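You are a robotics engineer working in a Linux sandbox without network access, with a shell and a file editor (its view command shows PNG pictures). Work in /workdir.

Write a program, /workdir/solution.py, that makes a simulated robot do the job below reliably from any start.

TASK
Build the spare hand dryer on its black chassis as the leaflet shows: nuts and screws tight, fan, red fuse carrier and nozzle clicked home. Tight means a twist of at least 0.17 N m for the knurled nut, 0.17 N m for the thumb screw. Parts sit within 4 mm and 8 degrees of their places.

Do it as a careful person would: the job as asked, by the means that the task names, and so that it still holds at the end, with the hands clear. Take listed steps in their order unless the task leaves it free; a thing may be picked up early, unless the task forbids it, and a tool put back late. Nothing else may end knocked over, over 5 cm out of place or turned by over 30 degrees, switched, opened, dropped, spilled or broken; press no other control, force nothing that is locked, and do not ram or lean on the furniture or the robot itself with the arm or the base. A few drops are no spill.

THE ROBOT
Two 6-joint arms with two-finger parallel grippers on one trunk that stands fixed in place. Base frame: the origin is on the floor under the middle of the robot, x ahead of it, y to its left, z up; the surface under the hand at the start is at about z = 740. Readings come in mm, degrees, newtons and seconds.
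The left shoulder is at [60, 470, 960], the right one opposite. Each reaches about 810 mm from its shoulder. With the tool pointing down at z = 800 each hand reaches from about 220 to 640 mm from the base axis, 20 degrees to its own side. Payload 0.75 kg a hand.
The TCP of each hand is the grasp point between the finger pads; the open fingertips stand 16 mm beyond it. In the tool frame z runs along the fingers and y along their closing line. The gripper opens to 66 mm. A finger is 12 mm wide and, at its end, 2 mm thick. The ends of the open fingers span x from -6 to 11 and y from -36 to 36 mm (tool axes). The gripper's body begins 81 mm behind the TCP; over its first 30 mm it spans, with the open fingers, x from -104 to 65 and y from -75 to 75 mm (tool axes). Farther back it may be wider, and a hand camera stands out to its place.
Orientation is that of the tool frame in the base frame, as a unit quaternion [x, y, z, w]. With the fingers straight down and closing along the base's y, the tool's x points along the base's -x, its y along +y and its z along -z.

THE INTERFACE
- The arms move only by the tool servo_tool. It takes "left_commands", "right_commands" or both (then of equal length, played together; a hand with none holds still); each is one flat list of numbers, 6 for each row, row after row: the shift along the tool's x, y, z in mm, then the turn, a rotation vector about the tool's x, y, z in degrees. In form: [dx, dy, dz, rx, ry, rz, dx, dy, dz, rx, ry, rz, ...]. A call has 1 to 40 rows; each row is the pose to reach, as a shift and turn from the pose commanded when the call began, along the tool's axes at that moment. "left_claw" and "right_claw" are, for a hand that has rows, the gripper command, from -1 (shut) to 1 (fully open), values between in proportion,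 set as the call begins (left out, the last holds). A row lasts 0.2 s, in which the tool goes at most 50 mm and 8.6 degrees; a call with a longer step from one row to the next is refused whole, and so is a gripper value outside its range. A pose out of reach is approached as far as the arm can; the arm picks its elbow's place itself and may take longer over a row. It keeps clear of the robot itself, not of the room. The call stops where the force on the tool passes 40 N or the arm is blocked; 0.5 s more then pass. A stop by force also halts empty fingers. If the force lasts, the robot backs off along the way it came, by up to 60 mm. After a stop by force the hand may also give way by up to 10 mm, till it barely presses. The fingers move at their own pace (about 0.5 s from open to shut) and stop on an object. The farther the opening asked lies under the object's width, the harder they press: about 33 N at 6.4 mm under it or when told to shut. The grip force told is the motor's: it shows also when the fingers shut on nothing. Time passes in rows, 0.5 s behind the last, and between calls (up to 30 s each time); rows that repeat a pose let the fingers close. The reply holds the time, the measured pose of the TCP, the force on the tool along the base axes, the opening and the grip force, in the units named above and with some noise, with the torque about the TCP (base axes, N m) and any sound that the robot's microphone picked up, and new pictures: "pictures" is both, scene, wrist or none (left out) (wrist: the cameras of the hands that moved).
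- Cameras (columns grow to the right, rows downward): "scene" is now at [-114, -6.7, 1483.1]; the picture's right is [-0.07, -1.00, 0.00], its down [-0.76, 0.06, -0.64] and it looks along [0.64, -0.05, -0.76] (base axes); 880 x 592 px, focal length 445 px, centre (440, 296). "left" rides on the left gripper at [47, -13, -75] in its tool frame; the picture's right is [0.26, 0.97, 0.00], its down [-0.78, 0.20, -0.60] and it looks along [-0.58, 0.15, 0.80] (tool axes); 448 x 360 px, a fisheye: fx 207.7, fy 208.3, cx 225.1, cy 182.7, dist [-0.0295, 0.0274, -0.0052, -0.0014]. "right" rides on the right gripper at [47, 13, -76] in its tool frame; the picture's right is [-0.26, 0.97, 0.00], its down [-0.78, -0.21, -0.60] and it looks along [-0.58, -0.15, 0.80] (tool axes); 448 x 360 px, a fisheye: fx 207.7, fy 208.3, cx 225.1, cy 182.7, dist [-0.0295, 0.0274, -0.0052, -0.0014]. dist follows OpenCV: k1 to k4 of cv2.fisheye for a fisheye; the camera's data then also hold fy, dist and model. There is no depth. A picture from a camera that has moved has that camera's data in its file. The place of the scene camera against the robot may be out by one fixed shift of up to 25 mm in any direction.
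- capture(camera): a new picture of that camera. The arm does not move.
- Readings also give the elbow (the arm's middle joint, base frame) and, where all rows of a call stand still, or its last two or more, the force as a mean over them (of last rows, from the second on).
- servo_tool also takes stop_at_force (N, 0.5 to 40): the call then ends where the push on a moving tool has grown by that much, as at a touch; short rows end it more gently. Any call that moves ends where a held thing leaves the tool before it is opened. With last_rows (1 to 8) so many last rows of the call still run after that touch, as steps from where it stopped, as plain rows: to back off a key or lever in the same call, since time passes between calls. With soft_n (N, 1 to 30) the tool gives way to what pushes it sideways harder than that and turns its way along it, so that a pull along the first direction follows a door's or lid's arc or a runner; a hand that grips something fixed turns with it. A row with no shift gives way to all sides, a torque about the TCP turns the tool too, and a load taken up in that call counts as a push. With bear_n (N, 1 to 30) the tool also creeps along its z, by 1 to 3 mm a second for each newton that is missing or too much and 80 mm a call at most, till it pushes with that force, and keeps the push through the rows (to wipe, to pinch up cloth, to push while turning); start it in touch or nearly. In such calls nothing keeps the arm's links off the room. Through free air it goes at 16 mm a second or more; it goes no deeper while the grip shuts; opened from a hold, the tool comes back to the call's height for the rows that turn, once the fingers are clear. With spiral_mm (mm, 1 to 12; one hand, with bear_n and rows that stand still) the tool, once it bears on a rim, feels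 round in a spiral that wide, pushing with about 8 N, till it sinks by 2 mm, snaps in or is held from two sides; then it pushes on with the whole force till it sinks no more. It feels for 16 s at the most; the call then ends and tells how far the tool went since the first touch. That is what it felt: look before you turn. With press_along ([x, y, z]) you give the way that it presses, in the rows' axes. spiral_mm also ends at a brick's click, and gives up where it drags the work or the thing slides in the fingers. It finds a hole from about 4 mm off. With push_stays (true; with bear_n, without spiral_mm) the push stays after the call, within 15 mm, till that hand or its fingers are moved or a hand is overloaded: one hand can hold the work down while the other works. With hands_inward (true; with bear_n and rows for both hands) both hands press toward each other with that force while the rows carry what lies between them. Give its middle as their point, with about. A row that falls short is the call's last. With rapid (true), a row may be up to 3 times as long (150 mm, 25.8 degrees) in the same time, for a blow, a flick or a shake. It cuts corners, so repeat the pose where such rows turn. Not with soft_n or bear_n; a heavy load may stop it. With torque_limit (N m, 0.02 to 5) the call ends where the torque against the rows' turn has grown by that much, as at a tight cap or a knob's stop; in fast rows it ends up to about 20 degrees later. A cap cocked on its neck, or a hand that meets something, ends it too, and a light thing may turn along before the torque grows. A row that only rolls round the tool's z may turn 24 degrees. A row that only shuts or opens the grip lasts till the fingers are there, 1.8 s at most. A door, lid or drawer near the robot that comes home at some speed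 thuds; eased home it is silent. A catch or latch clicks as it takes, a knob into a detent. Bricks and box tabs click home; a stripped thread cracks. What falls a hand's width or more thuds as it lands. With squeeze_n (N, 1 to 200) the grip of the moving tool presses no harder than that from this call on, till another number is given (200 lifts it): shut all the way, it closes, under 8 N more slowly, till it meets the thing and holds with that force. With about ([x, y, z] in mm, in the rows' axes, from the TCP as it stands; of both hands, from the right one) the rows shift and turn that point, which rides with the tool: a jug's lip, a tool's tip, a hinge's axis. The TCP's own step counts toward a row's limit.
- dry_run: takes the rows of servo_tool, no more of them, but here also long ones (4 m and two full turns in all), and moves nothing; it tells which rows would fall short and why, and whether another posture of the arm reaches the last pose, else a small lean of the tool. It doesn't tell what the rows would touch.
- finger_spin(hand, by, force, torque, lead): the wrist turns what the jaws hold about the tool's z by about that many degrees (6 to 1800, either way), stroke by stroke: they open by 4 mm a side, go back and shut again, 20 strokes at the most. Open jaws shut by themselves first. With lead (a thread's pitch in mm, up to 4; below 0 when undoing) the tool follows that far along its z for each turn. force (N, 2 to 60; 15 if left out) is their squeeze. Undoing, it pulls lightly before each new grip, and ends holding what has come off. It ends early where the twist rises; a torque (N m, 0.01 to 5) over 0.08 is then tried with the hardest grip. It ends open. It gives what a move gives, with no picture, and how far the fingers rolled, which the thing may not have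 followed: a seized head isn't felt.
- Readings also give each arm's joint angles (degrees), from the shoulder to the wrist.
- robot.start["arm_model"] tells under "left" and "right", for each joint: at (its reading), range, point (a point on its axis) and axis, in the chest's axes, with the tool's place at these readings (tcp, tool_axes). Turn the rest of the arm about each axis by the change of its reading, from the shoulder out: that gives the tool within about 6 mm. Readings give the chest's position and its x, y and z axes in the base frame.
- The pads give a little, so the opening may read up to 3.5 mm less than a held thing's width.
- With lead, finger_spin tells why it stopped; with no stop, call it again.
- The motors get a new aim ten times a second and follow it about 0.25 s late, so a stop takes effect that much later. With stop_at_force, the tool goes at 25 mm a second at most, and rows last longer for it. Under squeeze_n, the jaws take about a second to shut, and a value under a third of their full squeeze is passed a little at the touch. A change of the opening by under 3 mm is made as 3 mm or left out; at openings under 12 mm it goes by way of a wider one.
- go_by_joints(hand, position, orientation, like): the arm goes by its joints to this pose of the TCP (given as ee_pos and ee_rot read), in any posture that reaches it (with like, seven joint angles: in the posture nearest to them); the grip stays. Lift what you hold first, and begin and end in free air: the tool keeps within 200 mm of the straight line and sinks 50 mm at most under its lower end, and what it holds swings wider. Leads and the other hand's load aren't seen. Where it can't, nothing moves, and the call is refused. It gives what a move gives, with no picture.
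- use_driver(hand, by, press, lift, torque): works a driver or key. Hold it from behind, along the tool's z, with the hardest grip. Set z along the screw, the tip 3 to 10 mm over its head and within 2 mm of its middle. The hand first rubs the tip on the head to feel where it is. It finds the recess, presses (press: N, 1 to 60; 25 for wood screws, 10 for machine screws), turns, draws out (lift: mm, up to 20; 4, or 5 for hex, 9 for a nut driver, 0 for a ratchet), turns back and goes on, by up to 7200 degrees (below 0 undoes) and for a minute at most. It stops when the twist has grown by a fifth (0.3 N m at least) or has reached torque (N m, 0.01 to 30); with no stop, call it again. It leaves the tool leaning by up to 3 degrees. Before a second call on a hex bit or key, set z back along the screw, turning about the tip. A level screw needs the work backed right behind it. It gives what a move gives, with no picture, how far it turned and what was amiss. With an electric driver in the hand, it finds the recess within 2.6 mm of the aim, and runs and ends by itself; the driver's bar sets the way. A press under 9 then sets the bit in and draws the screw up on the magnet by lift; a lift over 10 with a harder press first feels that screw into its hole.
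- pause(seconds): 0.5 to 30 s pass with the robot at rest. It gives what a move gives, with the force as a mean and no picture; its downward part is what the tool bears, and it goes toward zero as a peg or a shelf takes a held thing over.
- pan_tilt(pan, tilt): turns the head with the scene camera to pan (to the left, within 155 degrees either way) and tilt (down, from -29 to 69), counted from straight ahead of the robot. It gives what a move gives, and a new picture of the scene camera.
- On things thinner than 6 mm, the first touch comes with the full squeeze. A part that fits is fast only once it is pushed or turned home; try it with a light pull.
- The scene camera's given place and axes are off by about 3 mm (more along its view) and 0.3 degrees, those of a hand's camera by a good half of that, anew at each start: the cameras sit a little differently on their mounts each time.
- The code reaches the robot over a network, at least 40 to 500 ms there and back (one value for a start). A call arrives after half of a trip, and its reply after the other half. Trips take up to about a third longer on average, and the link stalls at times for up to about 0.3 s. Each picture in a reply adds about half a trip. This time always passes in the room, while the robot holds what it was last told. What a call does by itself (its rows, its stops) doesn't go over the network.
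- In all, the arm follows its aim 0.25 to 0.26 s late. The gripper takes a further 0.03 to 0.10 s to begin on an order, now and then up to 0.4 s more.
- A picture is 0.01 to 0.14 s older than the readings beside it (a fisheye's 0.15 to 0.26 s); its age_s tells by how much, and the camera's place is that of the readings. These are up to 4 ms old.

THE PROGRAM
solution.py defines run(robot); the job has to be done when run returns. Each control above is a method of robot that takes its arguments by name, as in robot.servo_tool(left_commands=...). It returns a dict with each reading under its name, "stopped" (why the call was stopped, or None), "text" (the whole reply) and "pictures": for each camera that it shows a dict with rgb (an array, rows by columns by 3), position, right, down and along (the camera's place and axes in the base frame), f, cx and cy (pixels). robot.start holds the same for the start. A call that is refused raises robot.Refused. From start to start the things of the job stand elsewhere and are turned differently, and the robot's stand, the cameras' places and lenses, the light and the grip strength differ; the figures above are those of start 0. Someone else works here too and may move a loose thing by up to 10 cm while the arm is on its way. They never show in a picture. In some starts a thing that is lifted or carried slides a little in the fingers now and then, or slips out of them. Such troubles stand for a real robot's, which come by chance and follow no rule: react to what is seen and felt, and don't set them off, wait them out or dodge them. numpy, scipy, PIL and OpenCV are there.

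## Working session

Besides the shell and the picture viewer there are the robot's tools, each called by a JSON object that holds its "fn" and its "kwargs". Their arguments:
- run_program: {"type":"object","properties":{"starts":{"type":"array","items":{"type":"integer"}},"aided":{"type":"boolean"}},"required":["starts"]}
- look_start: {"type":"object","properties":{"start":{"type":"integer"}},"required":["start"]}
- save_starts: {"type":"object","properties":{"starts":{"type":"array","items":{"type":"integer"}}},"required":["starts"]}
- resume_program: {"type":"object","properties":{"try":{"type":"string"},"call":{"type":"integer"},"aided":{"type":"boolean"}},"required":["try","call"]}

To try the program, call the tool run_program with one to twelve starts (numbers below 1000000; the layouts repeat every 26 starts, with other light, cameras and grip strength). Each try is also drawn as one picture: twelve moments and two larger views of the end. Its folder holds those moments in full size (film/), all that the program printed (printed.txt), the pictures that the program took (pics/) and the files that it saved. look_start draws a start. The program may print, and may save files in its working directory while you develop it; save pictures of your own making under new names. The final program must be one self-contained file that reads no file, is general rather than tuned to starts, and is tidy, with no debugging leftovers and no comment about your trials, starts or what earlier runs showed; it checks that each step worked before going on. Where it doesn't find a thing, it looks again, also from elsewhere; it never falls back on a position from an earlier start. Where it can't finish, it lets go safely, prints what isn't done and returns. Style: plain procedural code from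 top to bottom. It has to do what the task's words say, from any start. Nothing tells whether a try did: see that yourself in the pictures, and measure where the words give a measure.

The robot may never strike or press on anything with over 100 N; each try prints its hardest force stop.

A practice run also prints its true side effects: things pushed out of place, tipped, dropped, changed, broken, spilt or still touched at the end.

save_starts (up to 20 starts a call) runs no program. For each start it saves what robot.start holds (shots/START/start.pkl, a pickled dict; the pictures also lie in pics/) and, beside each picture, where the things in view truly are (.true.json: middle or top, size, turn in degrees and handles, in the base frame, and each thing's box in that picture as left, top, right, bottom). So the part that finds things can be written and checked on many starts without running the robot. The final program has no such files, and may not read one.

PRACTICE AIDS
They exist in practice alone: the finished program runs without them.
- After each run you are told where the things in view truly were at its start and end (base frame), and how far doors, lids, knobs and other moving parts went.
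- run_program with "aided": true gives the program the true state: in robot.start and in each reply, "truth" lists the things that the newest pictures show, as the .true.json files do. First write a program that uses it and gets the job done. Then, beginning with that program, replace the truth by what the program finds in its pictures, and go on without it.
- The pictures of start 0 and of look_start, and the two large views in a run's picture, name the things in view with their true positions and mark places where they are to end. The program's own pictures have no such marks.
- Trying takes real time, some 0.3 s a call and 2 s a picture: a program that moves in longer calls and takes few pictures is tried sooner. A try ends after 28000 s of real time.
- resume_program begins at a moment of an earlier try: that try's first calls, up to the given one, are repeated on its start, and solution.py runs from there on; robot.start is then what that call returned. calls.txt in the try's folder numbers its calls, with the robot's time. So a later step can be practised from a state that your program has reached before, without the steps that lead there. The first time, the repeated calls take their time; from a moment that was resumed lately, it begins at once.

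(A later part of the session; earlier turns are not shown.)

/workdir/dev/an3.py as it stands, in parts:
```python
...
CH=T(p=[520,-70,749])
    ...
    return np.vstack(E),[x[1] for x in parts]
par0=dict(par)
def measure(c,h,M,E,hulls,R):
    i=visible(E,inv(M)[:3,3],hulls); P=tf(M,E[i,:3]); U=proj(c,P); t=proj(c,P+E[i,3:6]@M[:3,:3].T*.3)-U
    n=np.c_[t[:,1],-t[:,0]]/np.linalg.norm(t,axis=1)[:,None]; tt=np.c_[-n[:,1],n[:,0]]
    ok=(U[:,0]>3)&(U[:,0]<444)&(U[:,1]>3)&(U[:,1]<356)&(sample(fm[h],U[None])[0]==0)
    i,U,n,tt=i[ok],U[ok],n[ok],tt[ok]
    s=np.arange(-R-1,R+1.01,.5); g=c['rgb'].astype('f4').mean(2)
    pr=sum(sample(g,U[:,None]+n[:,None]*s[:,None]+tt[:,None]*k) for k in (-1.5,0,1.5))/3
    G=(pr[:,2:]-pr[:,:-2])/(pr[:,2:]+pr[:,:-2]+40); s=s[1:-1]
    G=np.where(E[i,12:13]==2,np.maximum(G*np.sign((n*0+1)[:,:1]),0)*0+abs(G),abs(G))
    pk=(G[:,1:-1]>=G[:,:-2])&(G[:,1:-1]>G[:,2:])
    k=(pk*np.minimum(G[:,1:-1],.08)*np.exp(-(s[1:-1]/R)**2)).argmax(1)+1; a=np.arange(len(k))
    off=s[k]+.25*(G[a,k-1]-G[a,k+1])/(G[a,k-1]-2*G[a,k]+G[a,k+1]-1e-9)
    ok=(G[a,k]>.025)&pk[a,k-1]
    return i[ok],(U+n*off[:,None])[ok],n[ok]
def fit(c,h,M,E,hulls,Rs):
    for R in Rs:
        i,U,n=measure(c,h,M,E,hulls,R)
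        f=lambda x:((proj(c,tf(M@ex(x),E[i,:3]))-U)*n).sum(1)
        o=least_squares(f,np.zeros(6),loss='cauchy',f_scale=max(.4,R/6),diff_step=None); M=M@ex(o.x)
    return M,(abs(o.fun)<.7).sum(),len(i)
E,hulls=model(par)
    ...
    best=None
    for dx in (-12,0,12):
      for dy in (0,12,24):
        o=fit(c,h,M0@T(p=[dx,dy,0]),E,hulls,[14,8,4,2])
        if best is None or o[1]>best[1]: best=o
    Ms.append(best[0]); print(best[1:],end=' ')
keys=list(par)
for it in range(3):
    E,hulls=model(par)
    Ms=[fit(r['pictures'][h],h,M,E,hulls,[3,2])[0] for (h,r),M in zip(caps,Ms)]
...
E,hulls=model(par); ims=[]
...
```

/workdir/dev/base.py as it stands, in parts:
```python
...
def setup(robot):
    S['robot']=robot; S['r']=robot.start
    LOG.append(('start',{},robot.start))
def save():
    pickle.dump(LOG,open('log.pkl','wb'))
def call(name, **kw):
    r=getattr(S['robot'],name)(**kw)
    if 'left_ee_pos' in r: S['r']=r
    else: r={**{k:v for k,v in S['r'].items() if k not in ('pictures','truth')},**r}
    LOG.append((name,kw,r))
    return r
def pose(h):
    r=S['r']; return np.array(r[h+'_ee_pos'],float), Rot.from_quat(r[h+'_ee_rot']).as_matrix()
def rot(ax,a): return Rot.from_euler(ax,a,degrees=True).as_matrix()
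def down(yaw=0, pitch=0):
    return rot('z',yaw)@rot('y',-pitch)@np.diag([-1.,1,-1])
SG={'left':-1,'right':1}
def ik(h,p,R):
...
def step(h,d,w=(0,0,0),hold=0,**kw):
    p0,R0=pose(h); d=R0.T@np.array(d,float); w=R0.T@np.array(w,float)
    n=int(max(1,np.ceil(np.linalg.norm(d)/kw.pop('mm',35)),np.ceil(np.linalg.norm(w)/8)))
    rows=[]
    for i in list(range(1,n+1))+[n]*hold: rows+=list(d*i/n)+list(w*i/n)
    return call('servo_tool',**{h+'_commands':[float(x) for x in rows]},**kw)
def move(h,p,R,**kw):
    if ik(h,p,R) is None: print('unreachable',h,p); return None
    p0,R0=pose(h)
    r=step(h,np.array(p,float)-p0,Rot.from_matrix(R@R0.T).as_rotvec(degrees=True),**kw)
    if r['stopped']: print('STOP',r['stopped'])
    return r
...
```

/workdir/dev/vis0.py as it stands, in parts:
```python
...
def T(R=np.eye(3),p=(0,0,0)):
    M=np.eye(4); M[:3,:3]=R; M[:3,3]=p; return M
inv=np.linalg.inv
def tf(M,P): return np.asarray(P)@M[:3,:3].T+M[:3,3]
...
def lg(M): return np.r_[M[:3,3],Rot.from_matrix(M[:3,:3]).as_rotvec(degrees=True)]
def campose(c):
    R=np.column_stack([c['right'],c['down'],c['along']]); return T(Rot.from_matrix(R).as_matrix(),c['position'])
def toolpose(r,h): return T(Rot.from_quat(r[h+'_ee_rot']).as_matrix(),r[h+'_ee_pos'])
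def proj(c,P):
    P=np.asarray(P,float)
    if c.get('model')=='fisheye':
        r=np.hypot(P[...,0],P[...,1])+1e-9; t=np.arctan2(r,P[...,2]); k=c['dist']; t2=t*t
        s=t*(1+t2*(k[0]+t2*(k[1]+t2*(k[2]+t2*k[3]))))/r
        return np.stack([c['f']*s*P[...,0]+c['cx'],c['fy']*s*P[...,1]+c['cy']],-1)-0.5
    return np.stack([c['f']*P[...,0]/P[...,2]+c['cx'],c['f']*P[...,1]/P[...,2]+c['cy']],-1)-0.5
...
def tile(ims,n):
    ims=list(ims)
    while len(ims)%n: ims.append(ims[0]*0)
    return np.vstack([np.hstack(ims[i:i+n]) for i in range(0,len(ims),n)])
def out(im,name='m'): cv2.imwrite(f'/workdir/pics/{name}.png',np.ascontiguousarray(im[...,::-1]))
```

View /workdir/pics/m.png

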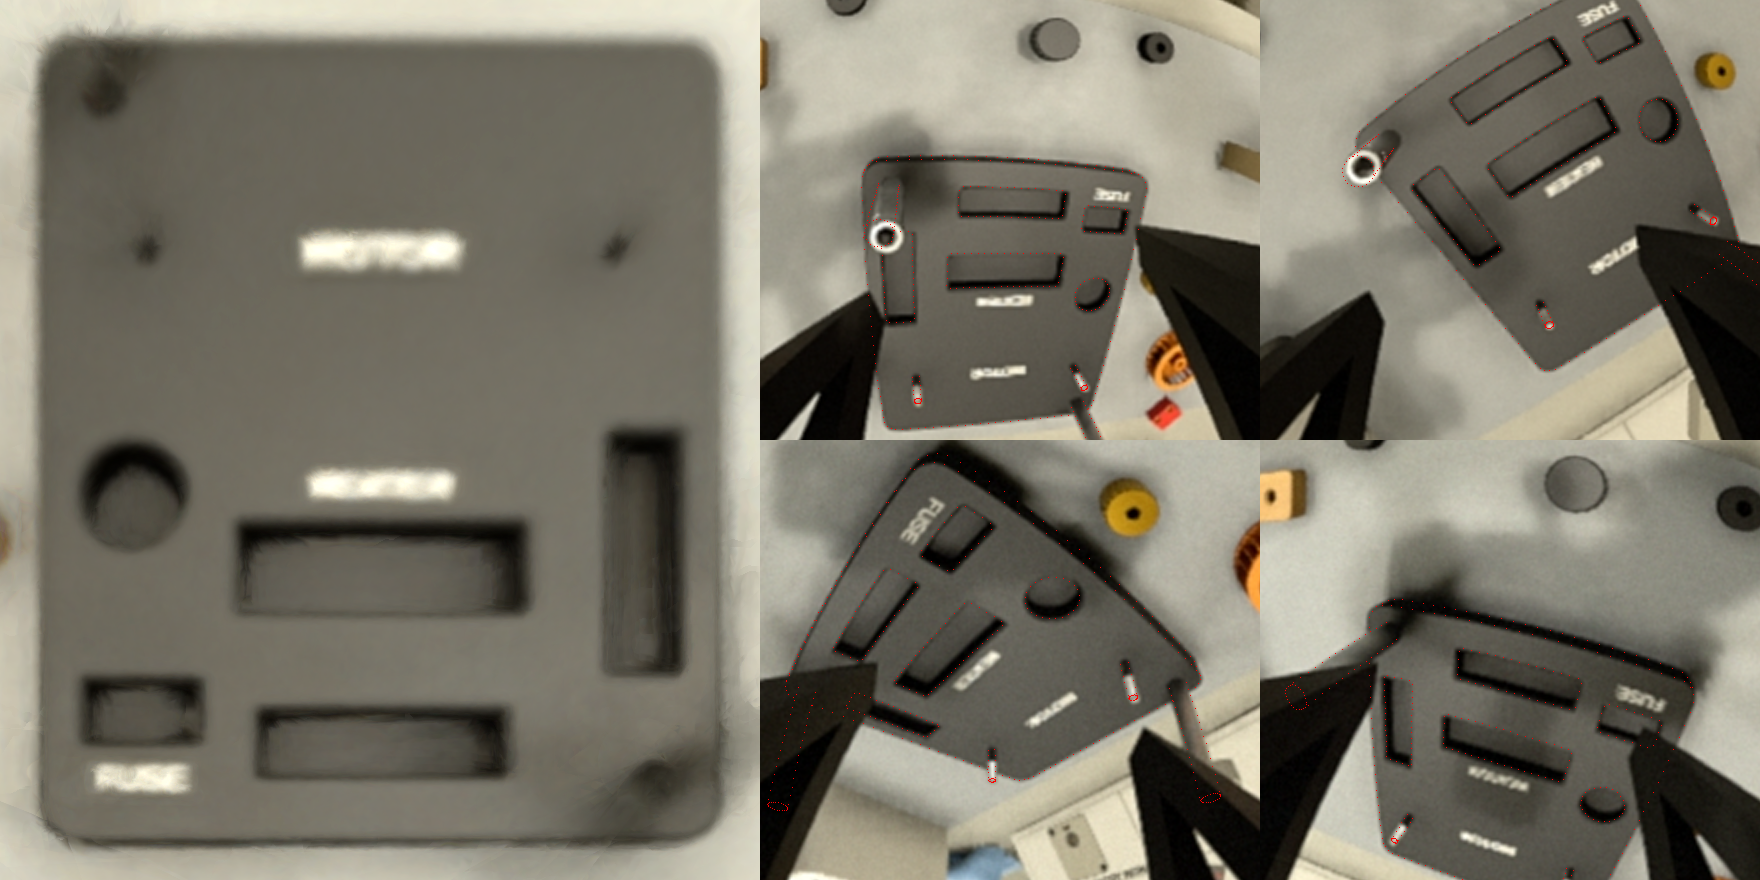

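```bash
cd /workdir; python3 - <<'EOF'
s=open('dev/an3.py').read()
s=s.replace("par0=dict(par)","par0=dict(par); par.update(H=12,hx=-32,ha=22,hb=72,sa=16,sb=62,fx=-28,fy=-66,fa=60,fb=18,ux=-68,ua=16,ub=30,cx=-14,cy=62,cr=13,tx=48,tr=2.5,px=85,py=70,ph=90)")
s=s.replace("""    G=np.where(E[i,12:13]==2,np.maximum(G*np.sign((n*0+1)[:,:1]),0)*0+abs(G),abs(G))
""","""    Pm=E[i,:3]; eye=inv(M)[:3,3]
    o=np.where(E[i,12:13]==2,np.c_[E[i,4],-E[i,3],0*i],E[i,9:12]); sg=np.sign(((proj(c,tf(M,Pm+.3*o))-U)*n).sum(1))
    base=(E[i,12]<2)&(Pm[:,2]<12.6)&(np.maximum(abs(Pm[:,0])-90,abs(Pm[:,1])-78)>0)
    crease=base&(((eye-Pm)*E[i,6:9]).sum(1)>0)&(((eye-Pm)*E[i,9:12]).sum(1)>0)
    sg=np.where(crease,-sg,sg)
    G=np.where(((E[i,12]==2)|base)[:,None],np.maximum(G*sg[:,None],0),abs(G))
""")
s=s.replace("""    for dx in (-12,0,12):
      for dy in (0,12,24):
        o=fit(c,h,M0@T(p=[dx,dy,0]),E,hulls,[14,8,4,2])
        if best is None or o[1]>best[1]: best=o
    Ms.append(best[0]); print(best[1:],end=' ')""","""    Ms.append(fit(c,h,pickle.load(open('dev/ch.pkl','rb'))[1][len(Ms)],E,hulls,[5,4,3])[0])""")
s=s.replace("range(3):\n    E,hulls","range(5):\n    E,hulls")
open('dev/an3b.py','w').write(s)
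EOF
time python3 dev/an3b.py 2>&1 | grep -v Warn | tail -5
cat > dev/an4.py <<'EOF'
exec(open('/workdir/dev/edge0.py').read())
L=pickle.load(open('runs/005_start0/log.pkl','rb'))
caps=[(k['camera'],r) for n,k,r in L if n=='capture']
par,Ms=pickle.load(open('dev/ch.pkl','rb')); CH=T(p=[520,-70,749])
for (h,r),M in zip(caps,Ms):
    c=r['pictures'][h]; Tr=toolpose(r,h); X=inv(Tr)@campose(c); Tt=CH@inv(M)@inv(X)
    e=lg(inv(Tr)@Tt)
    print(h[0],ik(h,Tr[:3,3],Tr[:3,:3]).round(0),'dq',ik(h,Tt[:3,3],Tt[:3,:3])-ik(h,Tr[:3,3],Tr[:3,:3]),'dp',(Tt[:3,3]-Tr[:3,3]).round(1),'rot tool',e[3:].round(1))
EOF
python3 dev/an4.py
```

```text
 {'H': 11.99, 'rc': 10.56, 'hx': -32.39, 'hy': -0.57, 'ha': 23.34, 'hb': 72.11, 'sx': -75.86, 'sy': -0.59, 'sa': 17.82, 'sb': 62.52, 'fx': -28.23, 'fy': -66.22, 'fa': 60.71, 'fb': 18.43, 'ux': -67.94, 'uy': 59.33, 'ua': 17.0, 'ub': 30.05, 'cx': -14.41, 'cy': 61.45, 'cr': 12.76, 'tx': 45.83, 'ty': 57.75, 'tr': 2.3, 'th': 40.27, 'px': 85.87, 'py': 69.0, 'pr': 6.09, 'ph': 88.31} 0.26472177379802964

 {'H': 11.99, 'rc': 10.56, 'hx': -32.39, 'hy': -0.57, 'ha': 23.35, 'hb': 72.11, 'sx': -75.86, 'sy': -0.58, 'sa': 17.83, 'sb': 62.51, 'fx': -28.21, 'fy': -66.21, 'fa': 60.74, 'fb': 18.43, 'ux': -67.94, 'uy': 59.33, 'ua': 17.0, 'ub': 30.05, 'cx': -14.4, 'cy': 61.45, 'cr': 12.77, 'tx': 45.82, 'ty': 57.75, 'tr': 2.3, 'th': 40.26, 'px': 85.88, 'py': 68.98, 'pr': 6.09, 'ph': 88.28} 0.26467853537473024

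 {'H': 12.0, 'rc': 10.56, 'hx': -32.39, 'hy': -0.57, 'ha': 23.36, 'hb': 72.11, 'sx': -75.86, 'sy': -0.59, 'sa': 17.83, 'sb': 62.51, 'fx': -28.22, 'fy': -66.21, 'fa': 60.76, 'fb': 18.43, 'ux': -67.93, 'uy': 59.33, 'ua': 17.01, 'ub': 30.06, 'cx': -14.4, 'cy': 61.44, 'cr': 12.77, 'tx': 45.82, 'ty': 57.75, 'tr': 2.3, 'th': 40.27, 'px': 85.88, 'py': 68.97, 'pr': 6.09, 'ph': 88.26} 0.2662199577848495
r [40. 27. 80. 13. 63. 16.] dq [-0.03  1.91 -1.77 -1.45  2.2  -0.19] dp [ 2.1 -3.4 -9.3] rot tool [ 1.9  1.9 -0.8]
r [ 46.  52.  36. -13.  86. -13.] dq [-0.23  1.99 -2.19 -1.31  2.15 -0.44] dp [ 3.2 -6.6 -8. ] rot tool [ 0.8  2.3 -0.2]
r [ 36.  36.  64.   4.  71. -69.] dq [ 0.    1.78 -1.57 -1.16  2.17 -0.33] dp [ 0.4 -4.2 -9.5] rot tool [-1.8  1.9 -0.7]
r [ 42.  21.  97. -15.  40.  18.] dq [-0.29  1.97 -1.41 -1.41  1.52 -0.28] dp [  5.3  -4.3 -10.1] rot tool [ 1.5  1.7 -1.2]
r [ 15.  33.  81.  40.  65. -89.] dq [ 0.58  1.77 -2.08 -1.34  2.48  0.51] dp [-3.4  3.2 -6.9] rot tool [-2.6  1.3 -0.7]
r [ 33.  47.  46.  15.  83. -55.] dq [ 0.06  2.47 -3.23 -1.17  3.24 -0.02] dp [ 0.1 -3.7 -8.7] rot tool [-1.4  2.4 -0.4]
r [39. 33. 70.  5. 66. 56.] dq [-0.18  1.73 -1.32 -1.43  1.64 -0.4 ] dp [  3.   -5.4 -10.2] rot tool [ 2.4  0.  -0.7]
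r [ 52.  38.  64. -17.  78. -48.] dq [-0.35  1.33 -0.64 -1.47  1.37 -0.28] dp [ 4.5 -7.8 -7.3] rot tool [-0.6  2.5 -0.4]
r [ 24.  41.  63.  28.  63. -79.] dq [ 0.19  1.79 -1.78 -0.85  2.16 -0.26] dp [ -2.5   0.1 -10.2] rot tool [-2.1  1.1 -0.8]
r [ 54.  18.  99. -19.  48.  11.] dq [-0.43  1.92 -1.2  -1.73  1.63 -0.25] dp [ 7.1 -5.6 -8.8] rot tool [ 1.7  2.2 -1.2]
r [33. 35. 71. 11. 66. 26.] dq [ 0.07  1.91 -1.71 -1.39  1.82 -0.23] dp [  1.4  -3.  -10.2] rot tool [ 2.   1.3 -0.8]
r [ 44.  43.  48.  -6.  88. -22.] dq [-0.15  1.64 -1.37 -1.32  1.83 -0.27] dp [ 2.5 -6.  -8. ] rot tool [ 0.4  2.5 -0.2]
r [47. 29. 76. -8. 60. 56.] dq [-0.43  1.75 -1.41 -1.36  1.81 -0.53] dp [ 5.8 -6.4 -9.1] rot tool [ 2.5  0.2 -0.8]
r [ 20.  37.  70.  35.  69. -72.] dq [ 0.44  1.66 -1.78 -1.17  2.16  0.22] dp [-3.3  1.5 -8.2] rot tool [-1.9  1.7 -0.6]
r [ 38.  37.  63.  -5.  66. -50.] dq [-0.19  1.86 -1.65 -0.94  1.98 -0.45] dp [  2.3  -4.7 -10. ] rot tool [-1.1  2.1 -0.7]
r [ 33.  32.  71.   3.  63. -66.] dq [ 0.11  1.69 -1.4  -1.28  1.99 -0.02] dp [ 0.  -3.3 -9.6] rot tool [-1.6  2.  -0.7]
r [ 33.  32.  69.  13.  64. -10.] dq [ 0.07  1.62 -1.21 -1.16  1.54 -0.34] dp [  0.4  -2.5 -10.5] rot tool [ 0.7  2.1 -0.8]
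r [ 44.  38.  67.   2.  69. -33.] dq [-0.17  1.7  -1.44 -1.26  1.91 -0.49] dp [ 2.5 -5.5 -9.1] rot tool [-0.2  2.5 -0.8]
r [ 44.  40.  50.  -7.  93. -59.] dq [-0.05  0.83  0.21 -1.44  0.97 -0.02] dp [ 0.6 -6.8 -7.7] rot tool [-1.   2.3 -0. ]
r [ 24.  41.  56.  16.  83. -62.] dq [ 0.32  1.82 -2.08 -1.28  2.51  0.22] dp [-1.7 -1.9 -7.4] rot tool [-1.5  2.2 -0.3]
r [ 35.  18. 102.  13.  45. -46.] dq [-0.06  2.04 -1.48 -0.94  1.89 -0.61] dp [  0.6  -1.7 -10.5] rot tool [-1.2  2.2 -1.1]
r [ 53.  50.  41. -15.  96.  -4.] dq [-0.31  1.95 -2.23 -1.55  2.45 -0.57] dp [ 4.4 -7.  -5.2] rot tool [ 1.3  2.4 -0. ]
l [ 34.  39.  71.  27.  55. -68.] dq [-0.49  0.27  0.19  2.45 -1.12 -2.71] dp [ 3.4 -2.3  0. ] rot tool [-0.3 -2.   0.7]
l [49. 40. 62. -2. 57. 45.] dq [-0.91  0.45 -0.26  2.43 -0.38 -2.95] dp [ 3.1  0.3 -2.7] rot tool [1.4 1.  0.8]
l [51. 40. 70. -6. 44. -9.] dq [-1.08  0.48 -0.39  3.11 -0.49 -3.45] dp [ 4.5  0.8 -2.4] rot tool [ 1.6 -0.6  0.3]
l [ 60.  32.  78. -16.  52.  56.] dq [-0.87  0.46 -0.43  2.34 -0.02 -2.78] dp [ 2.2  0.7 -3.4] rot tool [0.7 1.4 0.5]
l [56. 45. 47. -7. 74. 30.] dq [-0.85  1.02 -1.55  2.37  0.56 -2.67] dp [ 2.4 -1.5 -2.6] rot tool [1.7 1.1 1.1]
l [48. 38. 60.  5. 66. -5.] dq [-0.9   0.57 -0.36  2.57 -0.49 -2.9 ] dp [ 3.  -1.5 -2.3] rot tool [ 2.  -0.6  1. ]
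l [ 41.  45.  52.  15.  69. -18.] dq [-0.78  0.68 -0.55  2.51 -0.41 -2.89] dp [ 3.3 -2.1 -1.2] rot tool [ 1.9 -1.2  1.2]
l [ 58.  51.  45. -15.  60.  48.] dq [-0.87  0.15  0.53  2.14 -1.14 -2.65] dp [ 3.1  1.1 -5.2] rot tool [1.3 1.  0.9]
l [56. 51. 47.  3. 67. 50.] dq [-0.98  0.58 -0.61  2.64 -0.04 -2.9 ] dp [ 3.  -0.4 -2. ] rot tool [1.5 1.5 0.9]
l [ 30.  58.  33.  32.  76. -69.] dq [-0.59  0.29 -0.02  2.47 -0.68 -2.83] dp [ 2.8 -1.7  2. ] rot tool [ 0.  -2.4  1.6]
l [ 39.  34.  80.  25.  44. -46.] dq [-0.67  0.45  0.13  2.86 -1.13 -3.17] dp [ 4.4 -1.2 -1.3] rot tool [ 0.4 -1.8  0.4]
l [ 58.  30.  87. -26.  37.  29.] dq [-1.    0.42 -0.62  2.96  0.03 -3.44] dp [ 3.9  1.7 -2.5] rot tool [1.1 0.8 0.2]
l [ 57.  30.  82. -11.  49.  20.] dq [-1.11  0.37 -0.37  2.95 -0.22 -3.42] dp [ 3.   0.5 -2.3] rot tool [1.8 0.5 0.4]
l [ 44.  28.  85.  15.  44. -18.] dq [-1.01  0.51 -0.4   2.96 -0.17 -3.27] dp [ 4.7 -0.2 -0.3] rot tool [ 1.4 -0.9  0.2]
l [ 70.  39.  65. -29.  66.  63.] dq [-0.96  0.54 -0.79  2.59  0.18 -3.05] dp [ 2.1  0.9 -4.6] rot tool [0.7 2.1 1. ]
l [ 58.  48.  51. -20.  57.  42.] dq [-0.92  0.3   0.17  2.24 -0.88 -2.76] dp [ 3.3  1.5 -5.4] rot tool [1.3 1.  0.9]
l [50. 49. 45.  7. 78. 34.] dq [-0.91  0.73 -0.91  2.52  0.19 -2.74] dp [ 2.3 -1.4 -1.2] rot tool [2.1 1.2 1.4]
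l [ 43.  56.  33.  10.  71. -30.] dq [-0.66  0.44 -0.29  2.27 -0.56 -2.62] dp [ 2.2 -1.5 -1.2] rot tool [ 1.4 -1.4  1.2]
l [ 45.  56.  36.   0.  76. -16.] dq [-0.72  0.36  0.05  2.24 -0.86 -2.66] dp [ 1.8 -1.4 -3.3] rot tool [ 1.8 -1.1  1.4]
l [52. 29. 83.  1. 40. 10.] dq [-0.91  0.53 -0.76  2.52  0.26 -2.94] dp [ 4.3  0.  -0.6] rot tool [1.2 0.2 0.2]
l [ 69.  46.  53. -29.  73.  61.] dq [-0.93  0.61 -0.73  2.32  0.06 -2.96] dp [ 2.6  1.  -5.7] rot tool [0.7 2.  1.4]
l [45. 51. 36. 12. 77. -9.] dq [-0.82 -0.18  1.25  2.59 -1.64 -3.2 ] dp [ 2.2 -1.1 -2.2] rot tool [ 2.1 -1.2  1.6]
real	0m19.281s
user	0m17.922s
sys	0m1.853s
```

```bash
cd /workdir; cat >> dev/base.py <<'EOF'
def fk(h,q):
    s=SG[h]; R1=rot('z',s*q[0])@rot('y',q[1]-78.77); R2=R1@rot('y',q[2]-11.22)
    R=R2@rot('x',s*q[3])@rot('y',q[4])@rot('x',s*q[5])
    return np.array([60,-470*s,960])+305.9*R1[:,0]+300*R2[:,0]+199.7*R[:,0], np.column_stack([-R[:,2],R[:,1],R[:,0]])
CM={}
def gbj(h,p,R):
    r=call('go_by_joints',hand=h,position=[float(x) for x in p],orientation=[float(x) for x in Rot.from_matrix(R).as_quat()])
    CM[h]=(np.array(p,float),R); return r
def qrows(h,Q,**kw):
    p0,R0=CM[h]; rows=[]
    for q in Q:
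        p,R=fk(h,q); rows+=list(R0.T@(p-p0))+list(Rot.from_matrix(R0.T@R).as_rotvec(degrees=True))
    r=call('servo_tool',**{h+'_commands':[float(x) for x in rows]},**kw); CM[h]=(p,R); return r
def qm(h): return ik(h,*pose(h))
def qc(h): return ik(h,*CM[h])
EOF
cat dev/base.py > solution.py; cat >> solution.py <<'EOF'
def run(robot):
    setup(robot)
    rng=np.random.default_rng(0)
    r=gbj('left',[330,330,950],down(0)); print(r['text'][:300])
    h='right'
    r=gbj(h,[420,-130,900],down(40,10)); print('gbj',qc(h),qc(h)-qm(h),r[h+'_joint angles'],r['clock'])
    q0=qc(h)
    for j in range(6):
        o=[]
        for a in list(np.arange(0,2.1,.5))+list(np.arange(1.5,-2.1,-.5))+list(np.arange(-1.5,.1,.5)):
            q=q0.copy(); q[j]+=a; qrows(h,[q,q]); o.append((qm(h)-q0)[j])
        print('joint',j,np.array(o),'others',qm(h)-q0)
    B=np.array([.4,1.1,.9,.6,.6,.6])
    for k in range(8):
        q1=q0+rng.normal(size=6)*1
        Q=[q1]+[q1+B*a*(-1)**i for i,a in enumerate(np.linspace(1.4,.2,8)) for _ in range(1+k%2)]+[q1]
        r=qrows(h,Q); print('dither',qm(h)-q1,pose(h)[0]-CM[h][0],r[h+'_wrist_force'])
    r=call('pause',seconds=5); print('pause',qm(h)-q1)
    for hh in ('left','right'):
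        gbj(hh,[400,-200*SG[hh],880],down(0,-20))
        for c in (1,.6,.2,-.2,-.6,-1,1):
            r=qrows(hh,[qc(hh)]*4,**{hh+'_claw':c}); print(c,r[hh+'_opening'],r[hh+'_grip_force'])
            call('capture',camera=hh)
    save()
EOF
```

```text
(no output)
```

{"fn": "run_program", "kwargs": {"starts": [0]}}

```text
start 0: the program ran to its end; ended at 208 s after 143 calls; force stops 0; side effects: none; picture: runs/006_start0/film.png
truly, at the start (base frame, mm): motor middle [508.0, 186.0, 774.0], turned -6.0 degrees; dryer cover middle [547.0, -397.0, 802.0], turned -13.0 degrees; heater cassette middle [395.0, 118.0, 777.0], turned -90.0 degrees; sensor board middle [463.0, 356.0, 746.0], turned 15.0 degrees; air filter middle [317.0, 250.0, 777.0], turned -29.0 degrees; capacitor middle [500.0, 246.0, 775.0], turned -152.0 degrees; motor mount middle [328.0, -167.0, 755.0], turned -133.0 degrees; motor mount middle [337.0, 8.0, 755.0], turned 116.0 degrees; fan wheel middle [575.0, 94.0, 758.0], turned 167.0 degrees; fuse carrier middle [646.0, 109.0, 756.0], turned 141.0 degrees; nozzle middle [360.0, -375.0, 762.0], turned -90.0 degrees; knurled nut middle [627.0, 201.0, 756.0], turned -52.0 degrees; thumb screw middle [348.0, -59.0, 760.0], turned -27.0 degrees; knurled nut middle [497.0, 47.0, 756.0], turned -100.0 degrees; thumb screw middle [360.0, -283.0, 764.0], turned 90.0 degrees; grey work board middle [485.0, -70.0, 751.0], turned -90.0 degrees
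truly, at the end (base frame, mm): motor middle [508.0, 186.0, 774.0], turned -6.0 degrees; dryer cover middle [547.0, -397.0, 802.0], turned -13.0 degrees; heater cassette middle [395.0, 118.0, 777.0], turned -90.0 degrees; sensor board middle [463.0, 356.0, 746.0], turned 15.0 degrees; air filter middle [317.0, 250.0, 777.0], turned -29.0 degrees; capacitor middle [500.0, 246.0, 775.0], turned -152.0 degrees; motor mount middle [328.0, -167.0, 755.0], turned -133.0 degrees; motor mount middle [337.0, 8.0, 755.0], turned 116.0 degrees; fan wheel middle [575.0, 94.0, 758.0], turned 167.0 degrees; fuse carrier middle [646.0, 109.0, 756.0], turned 141.0 degrees; nozzle middle [360.0, -375.0, 762.0], turned -90.0 degrees; knurled nut middle [627.0, 201.0, 756.0], turned -52.0 degrees; thumb screw middle [348.0, -59.0, 760.0], turned -27.0 degrees; knurled nut middle [497.0, 47.0, 756.0], turned -100.0 degrees; thumb screw middle [360.0, -283.0, 764.0], turned 90.0 degrees; grey work board middle [485.0, -70.0, 751.0], turned -90.0 degrees
clock: 1.5
left_ee_pos: [328.9, 329.1, 944.0]
left_ee_rot: [0.001, 1.0, 0.003, -0.01]
left_wrist_force: [8.3, -4.9, 0.5]
left_ft_torque: [0.12, 0.06, 0.14]
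left_opening: 65.9
left_grip_force: 0.2
left_joint angles: [27.6, -5.0, 0.0, 118.7, 0.2, 67.6, 27.3]
left_elbow: [89.1, 454.9, 1264.1]
right_ee_
gbj [43.62 25.13 86.31 -0.74 58.57  3.95] [-0.17 -0.34 -0.25  0.02 -0.01 -0.51] [43.8, 25.5, 0.0, 86.5, -0.7, 58.6, 4.3] 3.4
joint 0 [ 0.15  0.2   0.73  1.15  1.62  1.62  1.33  0.83  0.14 -0.2  -0.84 -1.32 -1.78 -1.78 -1.35 -0.71 -0.28] others [-0.28  0.69  0.62  0.03 -0.2   0.08]
joint 1 [ 0.69  0.78  1.32  1.73  2.21  2.22  2.21  2.01  1.77  1.24  0.76  0.45 -0.26 -0.36 -0.36 -0.15  0.18] others [-0.1   0.18  0.83 -0.02 -0.26  0.03]
joint 2 [ 0.87  1.34  1.4   1.79  2.62  2.77  2.41  1.91  1.39  0.41  0.25 -0.33 -0.77 -0.78 -0.38  0.21  0.82] others [-0.02  0.5   0.82  0.01 -0.46  0.1 ]
joint 3 [ 0.07  0.25  0.69  1.22  1.61  1.61  1.51  0.64  0.22 -0.59 -0.94 -1.61 -1.97 -2.03 -1.22 -0.39 -0.24] others [ 0.04  0.68  0.77 -0.24 -0.24  0.05]
joint 4 [-0.27  0.31  0.71  1.56  1.33  1.63  0.89  0.46 -0.05 -0.77 -0.69 -1.26 -1.86 -1.79 -1.44 -1.04 -0.16] others [-0.    0.84  0.7   0.   -0.16 -0.1 ]
joint 5 [-0.11  0.4   0.33  1.1   2.17  1.91  1.12  0.74  0.61 -0.22 -0.72 -0.95 -1.89 -1.52 -1.37 -0.79  0.08] others [ 0.01  0.75  0.88 -0.13 -0.21  0.08]
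dither [ 0.17  1.11  0.97 -0.22 -0.17  0.27] [ -4.98  -3.61 -14.66] [0.4, 0.4, -1.6]
dither [-0.04  0.9   0.61 -0.24 -0.21  0.2 ] [ -1.88  -3.34 -11.  ] [0.7, 0.8, 1.0]
dither [ 0.04  1.39  0.74  0.07 -0.06  0.01] [ -4.22  -3.01 -16.24] [4.0, 3.7, -1.6]
dither [-0.    1.01  0.68 -0.02 -0.25  0.17] [ -2.94  -2.95 -12.17] [-1.8, -1.0, -1.0]
dither [0.06 1.33 0.8  0.06 0.03 0.17] [ -4.68  -3.61 -15.93] [1.2, 2.0, -2.4]
dither [ 0.06  0.88  0.96 -0.12 -0.35  0.34] [ -3.78  -3.2  -12.54] [0.4, -1.0, -1.4]
dither [ 0.06  1.15  0.9  -0.2  -0.38  0.32] [ -3.63  -3.46 -14.5 ] [3.8, 4.0, -1.1]
dither [ 0.02  0.96  0.95 -0.1  -0.04  0.16] [ -4.43  -4.59 -13.02] [-3.1, -3.9, -1.1]
pause [-0.    0.9   0.95 -0.04 -0.14  0.11]
1 65.9 0.2
0.6 53.1 0.1
0.2 40.0 0.1
-0.2 25.9 0.1
-0.6 13.1 0.0
-1 0.0 26.0
1 65.9 0.1
1 65.9 0.1
0.6 53.1 0.0
0.2 40.0 0.2
-0.2 25.9 0.1
-0.6 13.1 0.0
-1 0.0 25.7
1 65.9 0.1
```

```bash
cd /workdir; cat > dev/an5.py <<'EOF'
exec(open('/workdir/dev/edge0.py').read())
L=pickle.load(open('runs/006_start0/log.pkl','rb'))
h='right'; q0=ik(h,[420,-130,900],down(40,10))
A=np.array([r[h+'_joint angles'] for n,k,r in L[3:3+102]])[:,[0,1,3,4,5,6]]-q0
cmd=np.array(list(np.arange(0,2.1,.5))+list(np.arange(1.5,-2.1,-.5))+list(np.arange(-1.5,.1,.5)))
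for j in range(6): print(j,A[j*17:j*17+17,j]-cmd)
print('others while joint 5 moves',A[85:,:5].T)
print(np.array([r[h+'_ee_pos'] for n,k,r in L[3+85:3+102]]).T)
ims=[r['pictures'][k['camera']]['rgb'] for n,k,r in L if n=='capture']
out((255*(tile([ims[i] for i in (0,2,4,5,7,9,11,12)],4)/255.)**.6).astype('u1'))
EOF
python3 dev/an5.py
```

```text
0 [ 0.18 -0.32 -0.22 -0.32 -0.32  0.18  0.28  0.28  0.08  0.28  0.18  0.18  0.18 -0.32 -0.32 -0.22 -0.32]
1 [0.77 0.27 0.27 0.27 0.27 0.77 1.27 1.57 1.77 1.77 1.77 1.87 1.67 1.17 0.67 0.37 0.17]
2 [0.79 0.79 0.49 0.29 0.69 1.19 1.39 1.39 1.19 0.99 1.29 1.19 1.29 0.69 0.49 0.69 0.69]
3 [ 0.04 -0.26 -0.36 -0.26 -0.36  0.14  0.34  0.14  0.24 -0.06  0.14 -0.06  0.04 -0.46 -0.16  0.04 -0.16]
4 [-0.07 -0.07 -0.07  0.13 -0.47  0.13 -0.07  0.13  0.03 -0.27  0.33  0.23  0.23 -0.17 -0.47 -0.47 -0.27]
5 [-0.05 -0.25 -0.65 -0.45 -0.05  0.35  0.05  0.35  0.55  0.15  0.45  0.45  0.05 -0.15 -0.35 -0.45  0.05]
others while joint 5 moves [[-0.02 -0.02 -0.02 -0.02 -0.02 -0.02 -0.02 -0.02 -0.02 -0.02 -0.02 -0.02 -0.02 -0.02 -0.02 -0.02 -0.02]
 [ 0.77  0.77  0.77  0.77  0.77  0.77  0.77  0.77  0.77  0.77  0.77  0.77  0.77  0.77  0.77  0.77  0.77]
 [ 0.79  0.79  0.79  0.79  0.79  0.79  0.79  0.79  0.79  0.79  0.79  0.79  0.79  0.79  0.79  0.79  0.79]
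 [-0.06 -0.16  0.04  0.04 -0.16 -0.16 -0.16 -0.16 -0.16 -0.16 -0.16 -0.16 -0.16 -0.26  0.04  0.04 -0.16]
 [-0.27 -0.27  0.03 -0.17 -0.17 -0.17 -0.17 -0.17 -0.17 -0.17 -0.17 -0.17 -0.17 -0.17  0.03 -0.17 -0.07]]
[[ 417.   417.2  416.   416.6  417.   417.   417.   417.   417.   417.   417.   417.   417.   416.8  416.   416.5  416.7]
 [-133.  -133.2 -133.7 -133.1 -133.5 -133.5 -133.5 -133.5 -133.5 -133.5 -133.5 -133.5 -133.5 -133.8 -133.4 -133.1 -133.6]
 [ 889.1  889.1  888.8  888.9  888.9  888.9  888.8  888.8  888.8  888.7  888.7  888.7  888.6  888.9  888.6  888.9  888.9]]
```

View /workdir/pics/m.png

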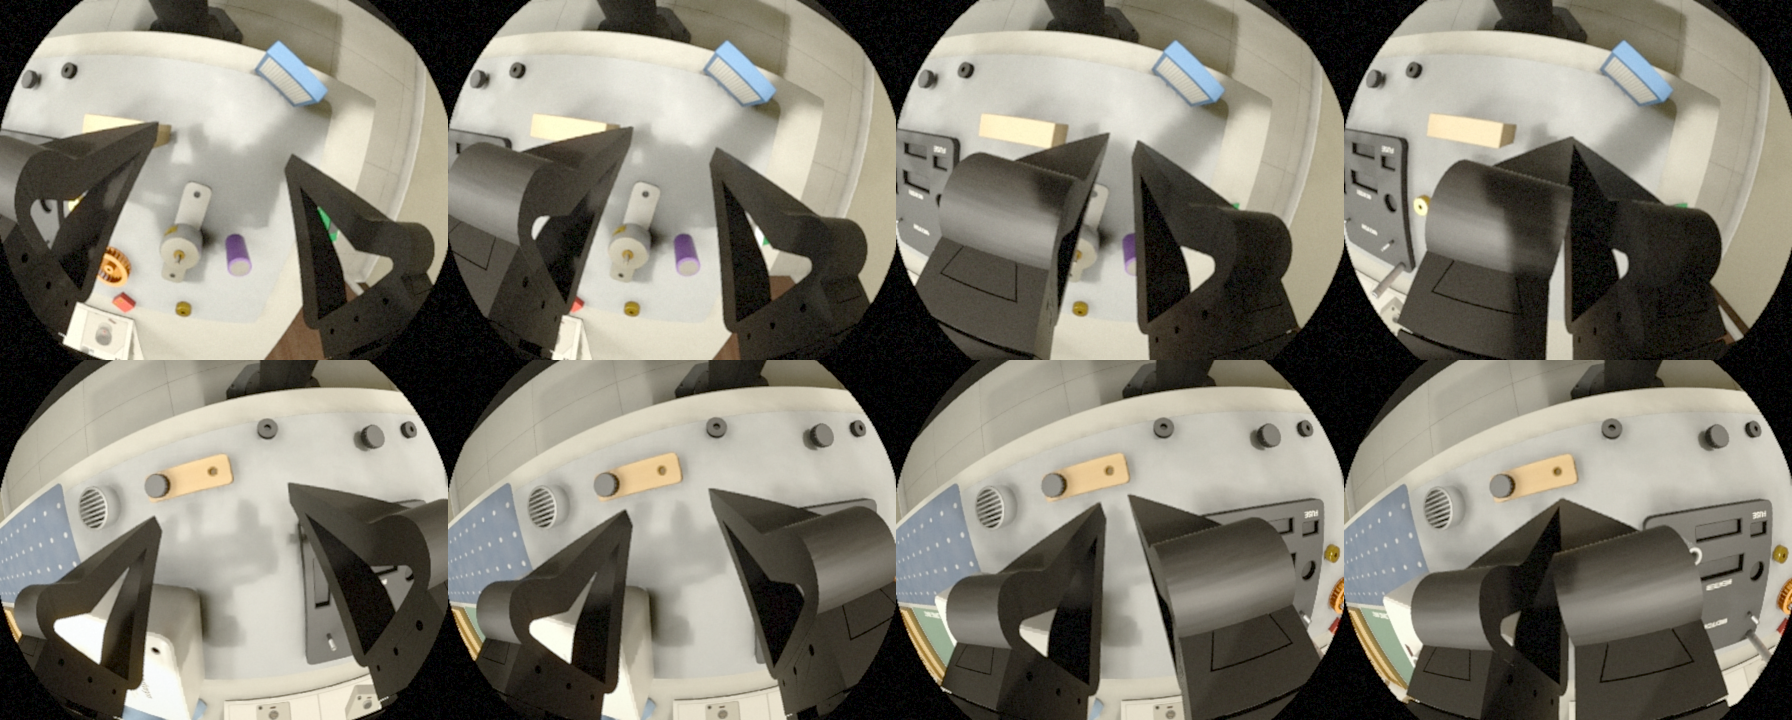

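```bash
cd /workdir; cat dev/base.py > solution.py; cat >> solution.py <<'EOF'
def look(h,tgt,yaw,pit,dist,c=1):
    R=down(yaw,pit); al=R@np.array([-.50,-.1*SG[h],.86]); p=np.array(tgt)-al*dist-R@np.array([47,13*SG[h],-75])
    if ik(h,p,R) is None: print('no',tgt,yaw,pit); return
    p0=pose(h)[0]
    if np.linalg.norm(p-p0)>60:
        move(h,[p0[0],p0[1],max(p0[2],870)],pose(h)[1]); move(h,[p[0],p[1],max(p[2],870)],R)
    move(h,p,R,hold=1); move(h,p,R,hold=1)
    call('capture',camera=h)
def run(robot):
    setup(robot)
    move('left',[300,380,1050],down(0))
    h='right'
    # leaflet
    for y,z in [(-150,930),(-150,850),(-230,930),(-230,860)]:
        for x in range(720,600,-10):
            R=down(20,50)
            if ik(h,[x,y,z],R) is not None: break
        move(h,[x,y,z],R,hold=1); call('capture',camera=h)
    move(h,[400,-200,930],down(0))
    move(h,[434,-175,900],down(0),right_claw=-1); move(h,[434,-175,810],down(0)); 
    r=step(h,[0,45,0],stop_at_force=15,mm=3); print(r['text'].split('\n')[0], r['stopped'],pose(h)[0],r['right_wrist_force'])
    step(h,[0,-25,0]); step(h,[0,0,100],right_claw=1)
    call('capture',camera='scene')
    for tgt in [(328,-167,755),(348,-59,760),(360,-283,764),(360,-375,762)]:
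        for yaw,pit in [(0,-20),(60,20)]: look(h,np.array(tgt)+[0,0,10],yaw,pit,125)
    move(h,[300,-380,1050],down(0))
    h='left'
    for tgt in [(497,47,756),(575,94,758),(646,109,756),(508,186,774),(500,246,775),(395,118,777),(317,250,777),(463,356,746)]:
        for yaw,pit in [(-10,-10),(-80,25)]: look(h,tgt,yaw,pit,150 if tgt[2]>770 else 125)
    move(h,[300,380,1050],down(0))
    save()
EOF
```

```text
(no output)
```

{"fn": "run_program", "kwargs": {"starts": [0], "aided": true}}

```text
start 0: the program ran to its end; ended at 153 s after 98 calls; force stops 0; side effects: none; picture: runs/007_start0/film.png
truly, at the start (base frame, mm): motor middle [508.0, 186.0, 774.0], turned -6.0 degrees; dryer cover middle [547.0, -397.0, 802.0], turned -13.0 degrees; heater cassette middle [395.0, 118.0, 777.0], turned -90.0 degrees; sensor board middle [463.0, 356.0, 746.0], turned 15.0 degrees; air filter middle [317.0, 250.0, 777.0], turned -29.0 degrees; capacitor middle [500.0, 246.0, 775.0], turned -152.0 degrees; motor mount middle [328.0, -167.0, 755.0], turned -133.0 degrees; motor mount middle [337.0, 8.0, 755.0], turned 116.0 degrees; fan wheel middle [575.0, 94.0, 758.0], turned 167.0 degrees; fuse carrier middle [646.0, 109.0, 756.0], turned 141.0 degrees; nozzle middle [360.0, -375.0, 762.0], turned -90.0 degrees; knurled nut middle [627.0, 201.0, 756.0], turned -52.0 degrees; thumb screw middle [348.0, -59.0, 760.0], turned -27.0 degrees; knurled nut middle [497.0, 47.0, 756.0], turned -100.0 degrees; thumb screw middle [360.0, -283.0, 764.0], turned 90.0 degrees; grey work board middle [485.0, -70.0, 751.0], turned -90.0 degrees
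truly, at the end (base frame, mm): motor middle [508.0, 186.0, 774.0], turned -6.0 degrees; dryer cover middle [547.0, -397.0, 802.0], turned -13.0 degrees; heater cassette middle [395.0, 118.0, 777.0], turned -90.0 degrees; sensor board middle [463.0, 356.0, 746.0], turned 15.0 degrees; air filter middle [317.0, 250.0, 777.0], turned -29.0 degrees; capacitor middle [521.0, 274.0, 761.0], turned 143.0 degrees; motor mount middle [418.0, -182.0, 755.0], turned -129.0 degrees; motor mount middle [337.0, 8.0, 755.0], turned 116.0 degrees; fan wheel middle [575.0, 94.0, 758.0], turned 167.0 degrees; fuse carrier middle [646.0, 109.0, 756.0], turned 141.0 degrees; nozzle middle [360.0, -375.0, 762.0], turned -90.0 degrees; knurled nut middle [627.0, 201.0, 756.0], turned -52.0 degrees; thumb screw middle [348.0, -59.0, 760.0], turned -27.0 degrees; knurled nut middle [497.0, 47.0, 756.0], turned -100.0 degrees; thumb screw middle [360.0, -283.0, 764.0], turned 90.0 degrees
clock: 21.4 stopped in row 9 (right hand): the force on the tool changed by as much as was asked; the commanded pose now lies on the row's line, as far along as the tool got [ 436.9 -158.1  810.2] [4.7, 4.0, 2.0]
no (497, 47, 756) -10 -10
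no (575, 94, 758) -10 -10
no (646, 109, 756) -10 -10
no (646, 109, 756) -80 25
```

```bash
cd /workdir; cat > dev/an6.py <<'EOF'
exec(open('/workdir/dev/edge0.py').read())
L=pickle.load(open('runs/007_start0/log.pkl','rb'))
ims=[r['pictures'][k['camera']]['rgb'] for n,k,r in L if n=='capture']
print(len(ims))
up=lambda a,f:cv2.resize(a,None,fx=f,fy=f,interpolation=cv2.INTER_CUBIC)
out(tile([up(np.rot90(a,2)[30:300,40:400],2.4) for a in ims[:4]],2))
out(tile([up(a[40:240,120:320],1.75) for a in ims[5:]],5),'m2')
a=cv2.imread('runs/004_start0/pics/003_scene.png'); 
for n,k,r in L:
    if n=='capture' and k['camera']=='scene': print([t for t in r['truth'] if 'chassis' in t['name']])
    if 'truth' in r:
        for t in r['truth']:
            if 'chassis' in t['name']: print(t['centre'],t['yaw'],end='; ')
EOF
python3 dev/an6.py
```

```text
25
[]
[520.0, -70.0, 795.0] -90.0; [520.0, -70.0, 795.0] -90.0; [520.0, -70.0, 795.0] -90.0; [520.0, -70.0, 795.0] -90.0; [520.0, -70.0, 795.0] -90.0; [520.0, -70.0, 795.0] -90.0; [520.0, -70.0, 795.0] -90.0; [520.0, -70.0, 795.0] -90.0; [520.0, -70.0, 795.0] -90.0; [520.0, -70.0, 795.0] -90.0; [520.0, -70.0, 795.0] -90.0; [520.0, -70.0, 795.0] -90.0; [520.0, -70.0, 795.0] -90.0; [520.0, -70.0, 795.0] -90.0; [520.0, -70.0, 795.0] -90.0; [520.0, -70.0, 795.0] -90.0; [520.0, -70.0, 795.0] -90.0; [520.0, -70.0, 795.0] -90.0; [520.0, -70.0, 795.0] -90.0; [520.0, -70.0, 795.0] -90.0; [520.0, -70.0, 795.0] -90.0; [520.0, -70.0, 795.0] -90.0; [520.0, -70.0, 795.0] -90.0; [520.0, -70.0, 795.0] -90.0; [520.0, -70.0, 795.0] -90.0; [520.0, -70.0, 795.0] -90.0; 
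```

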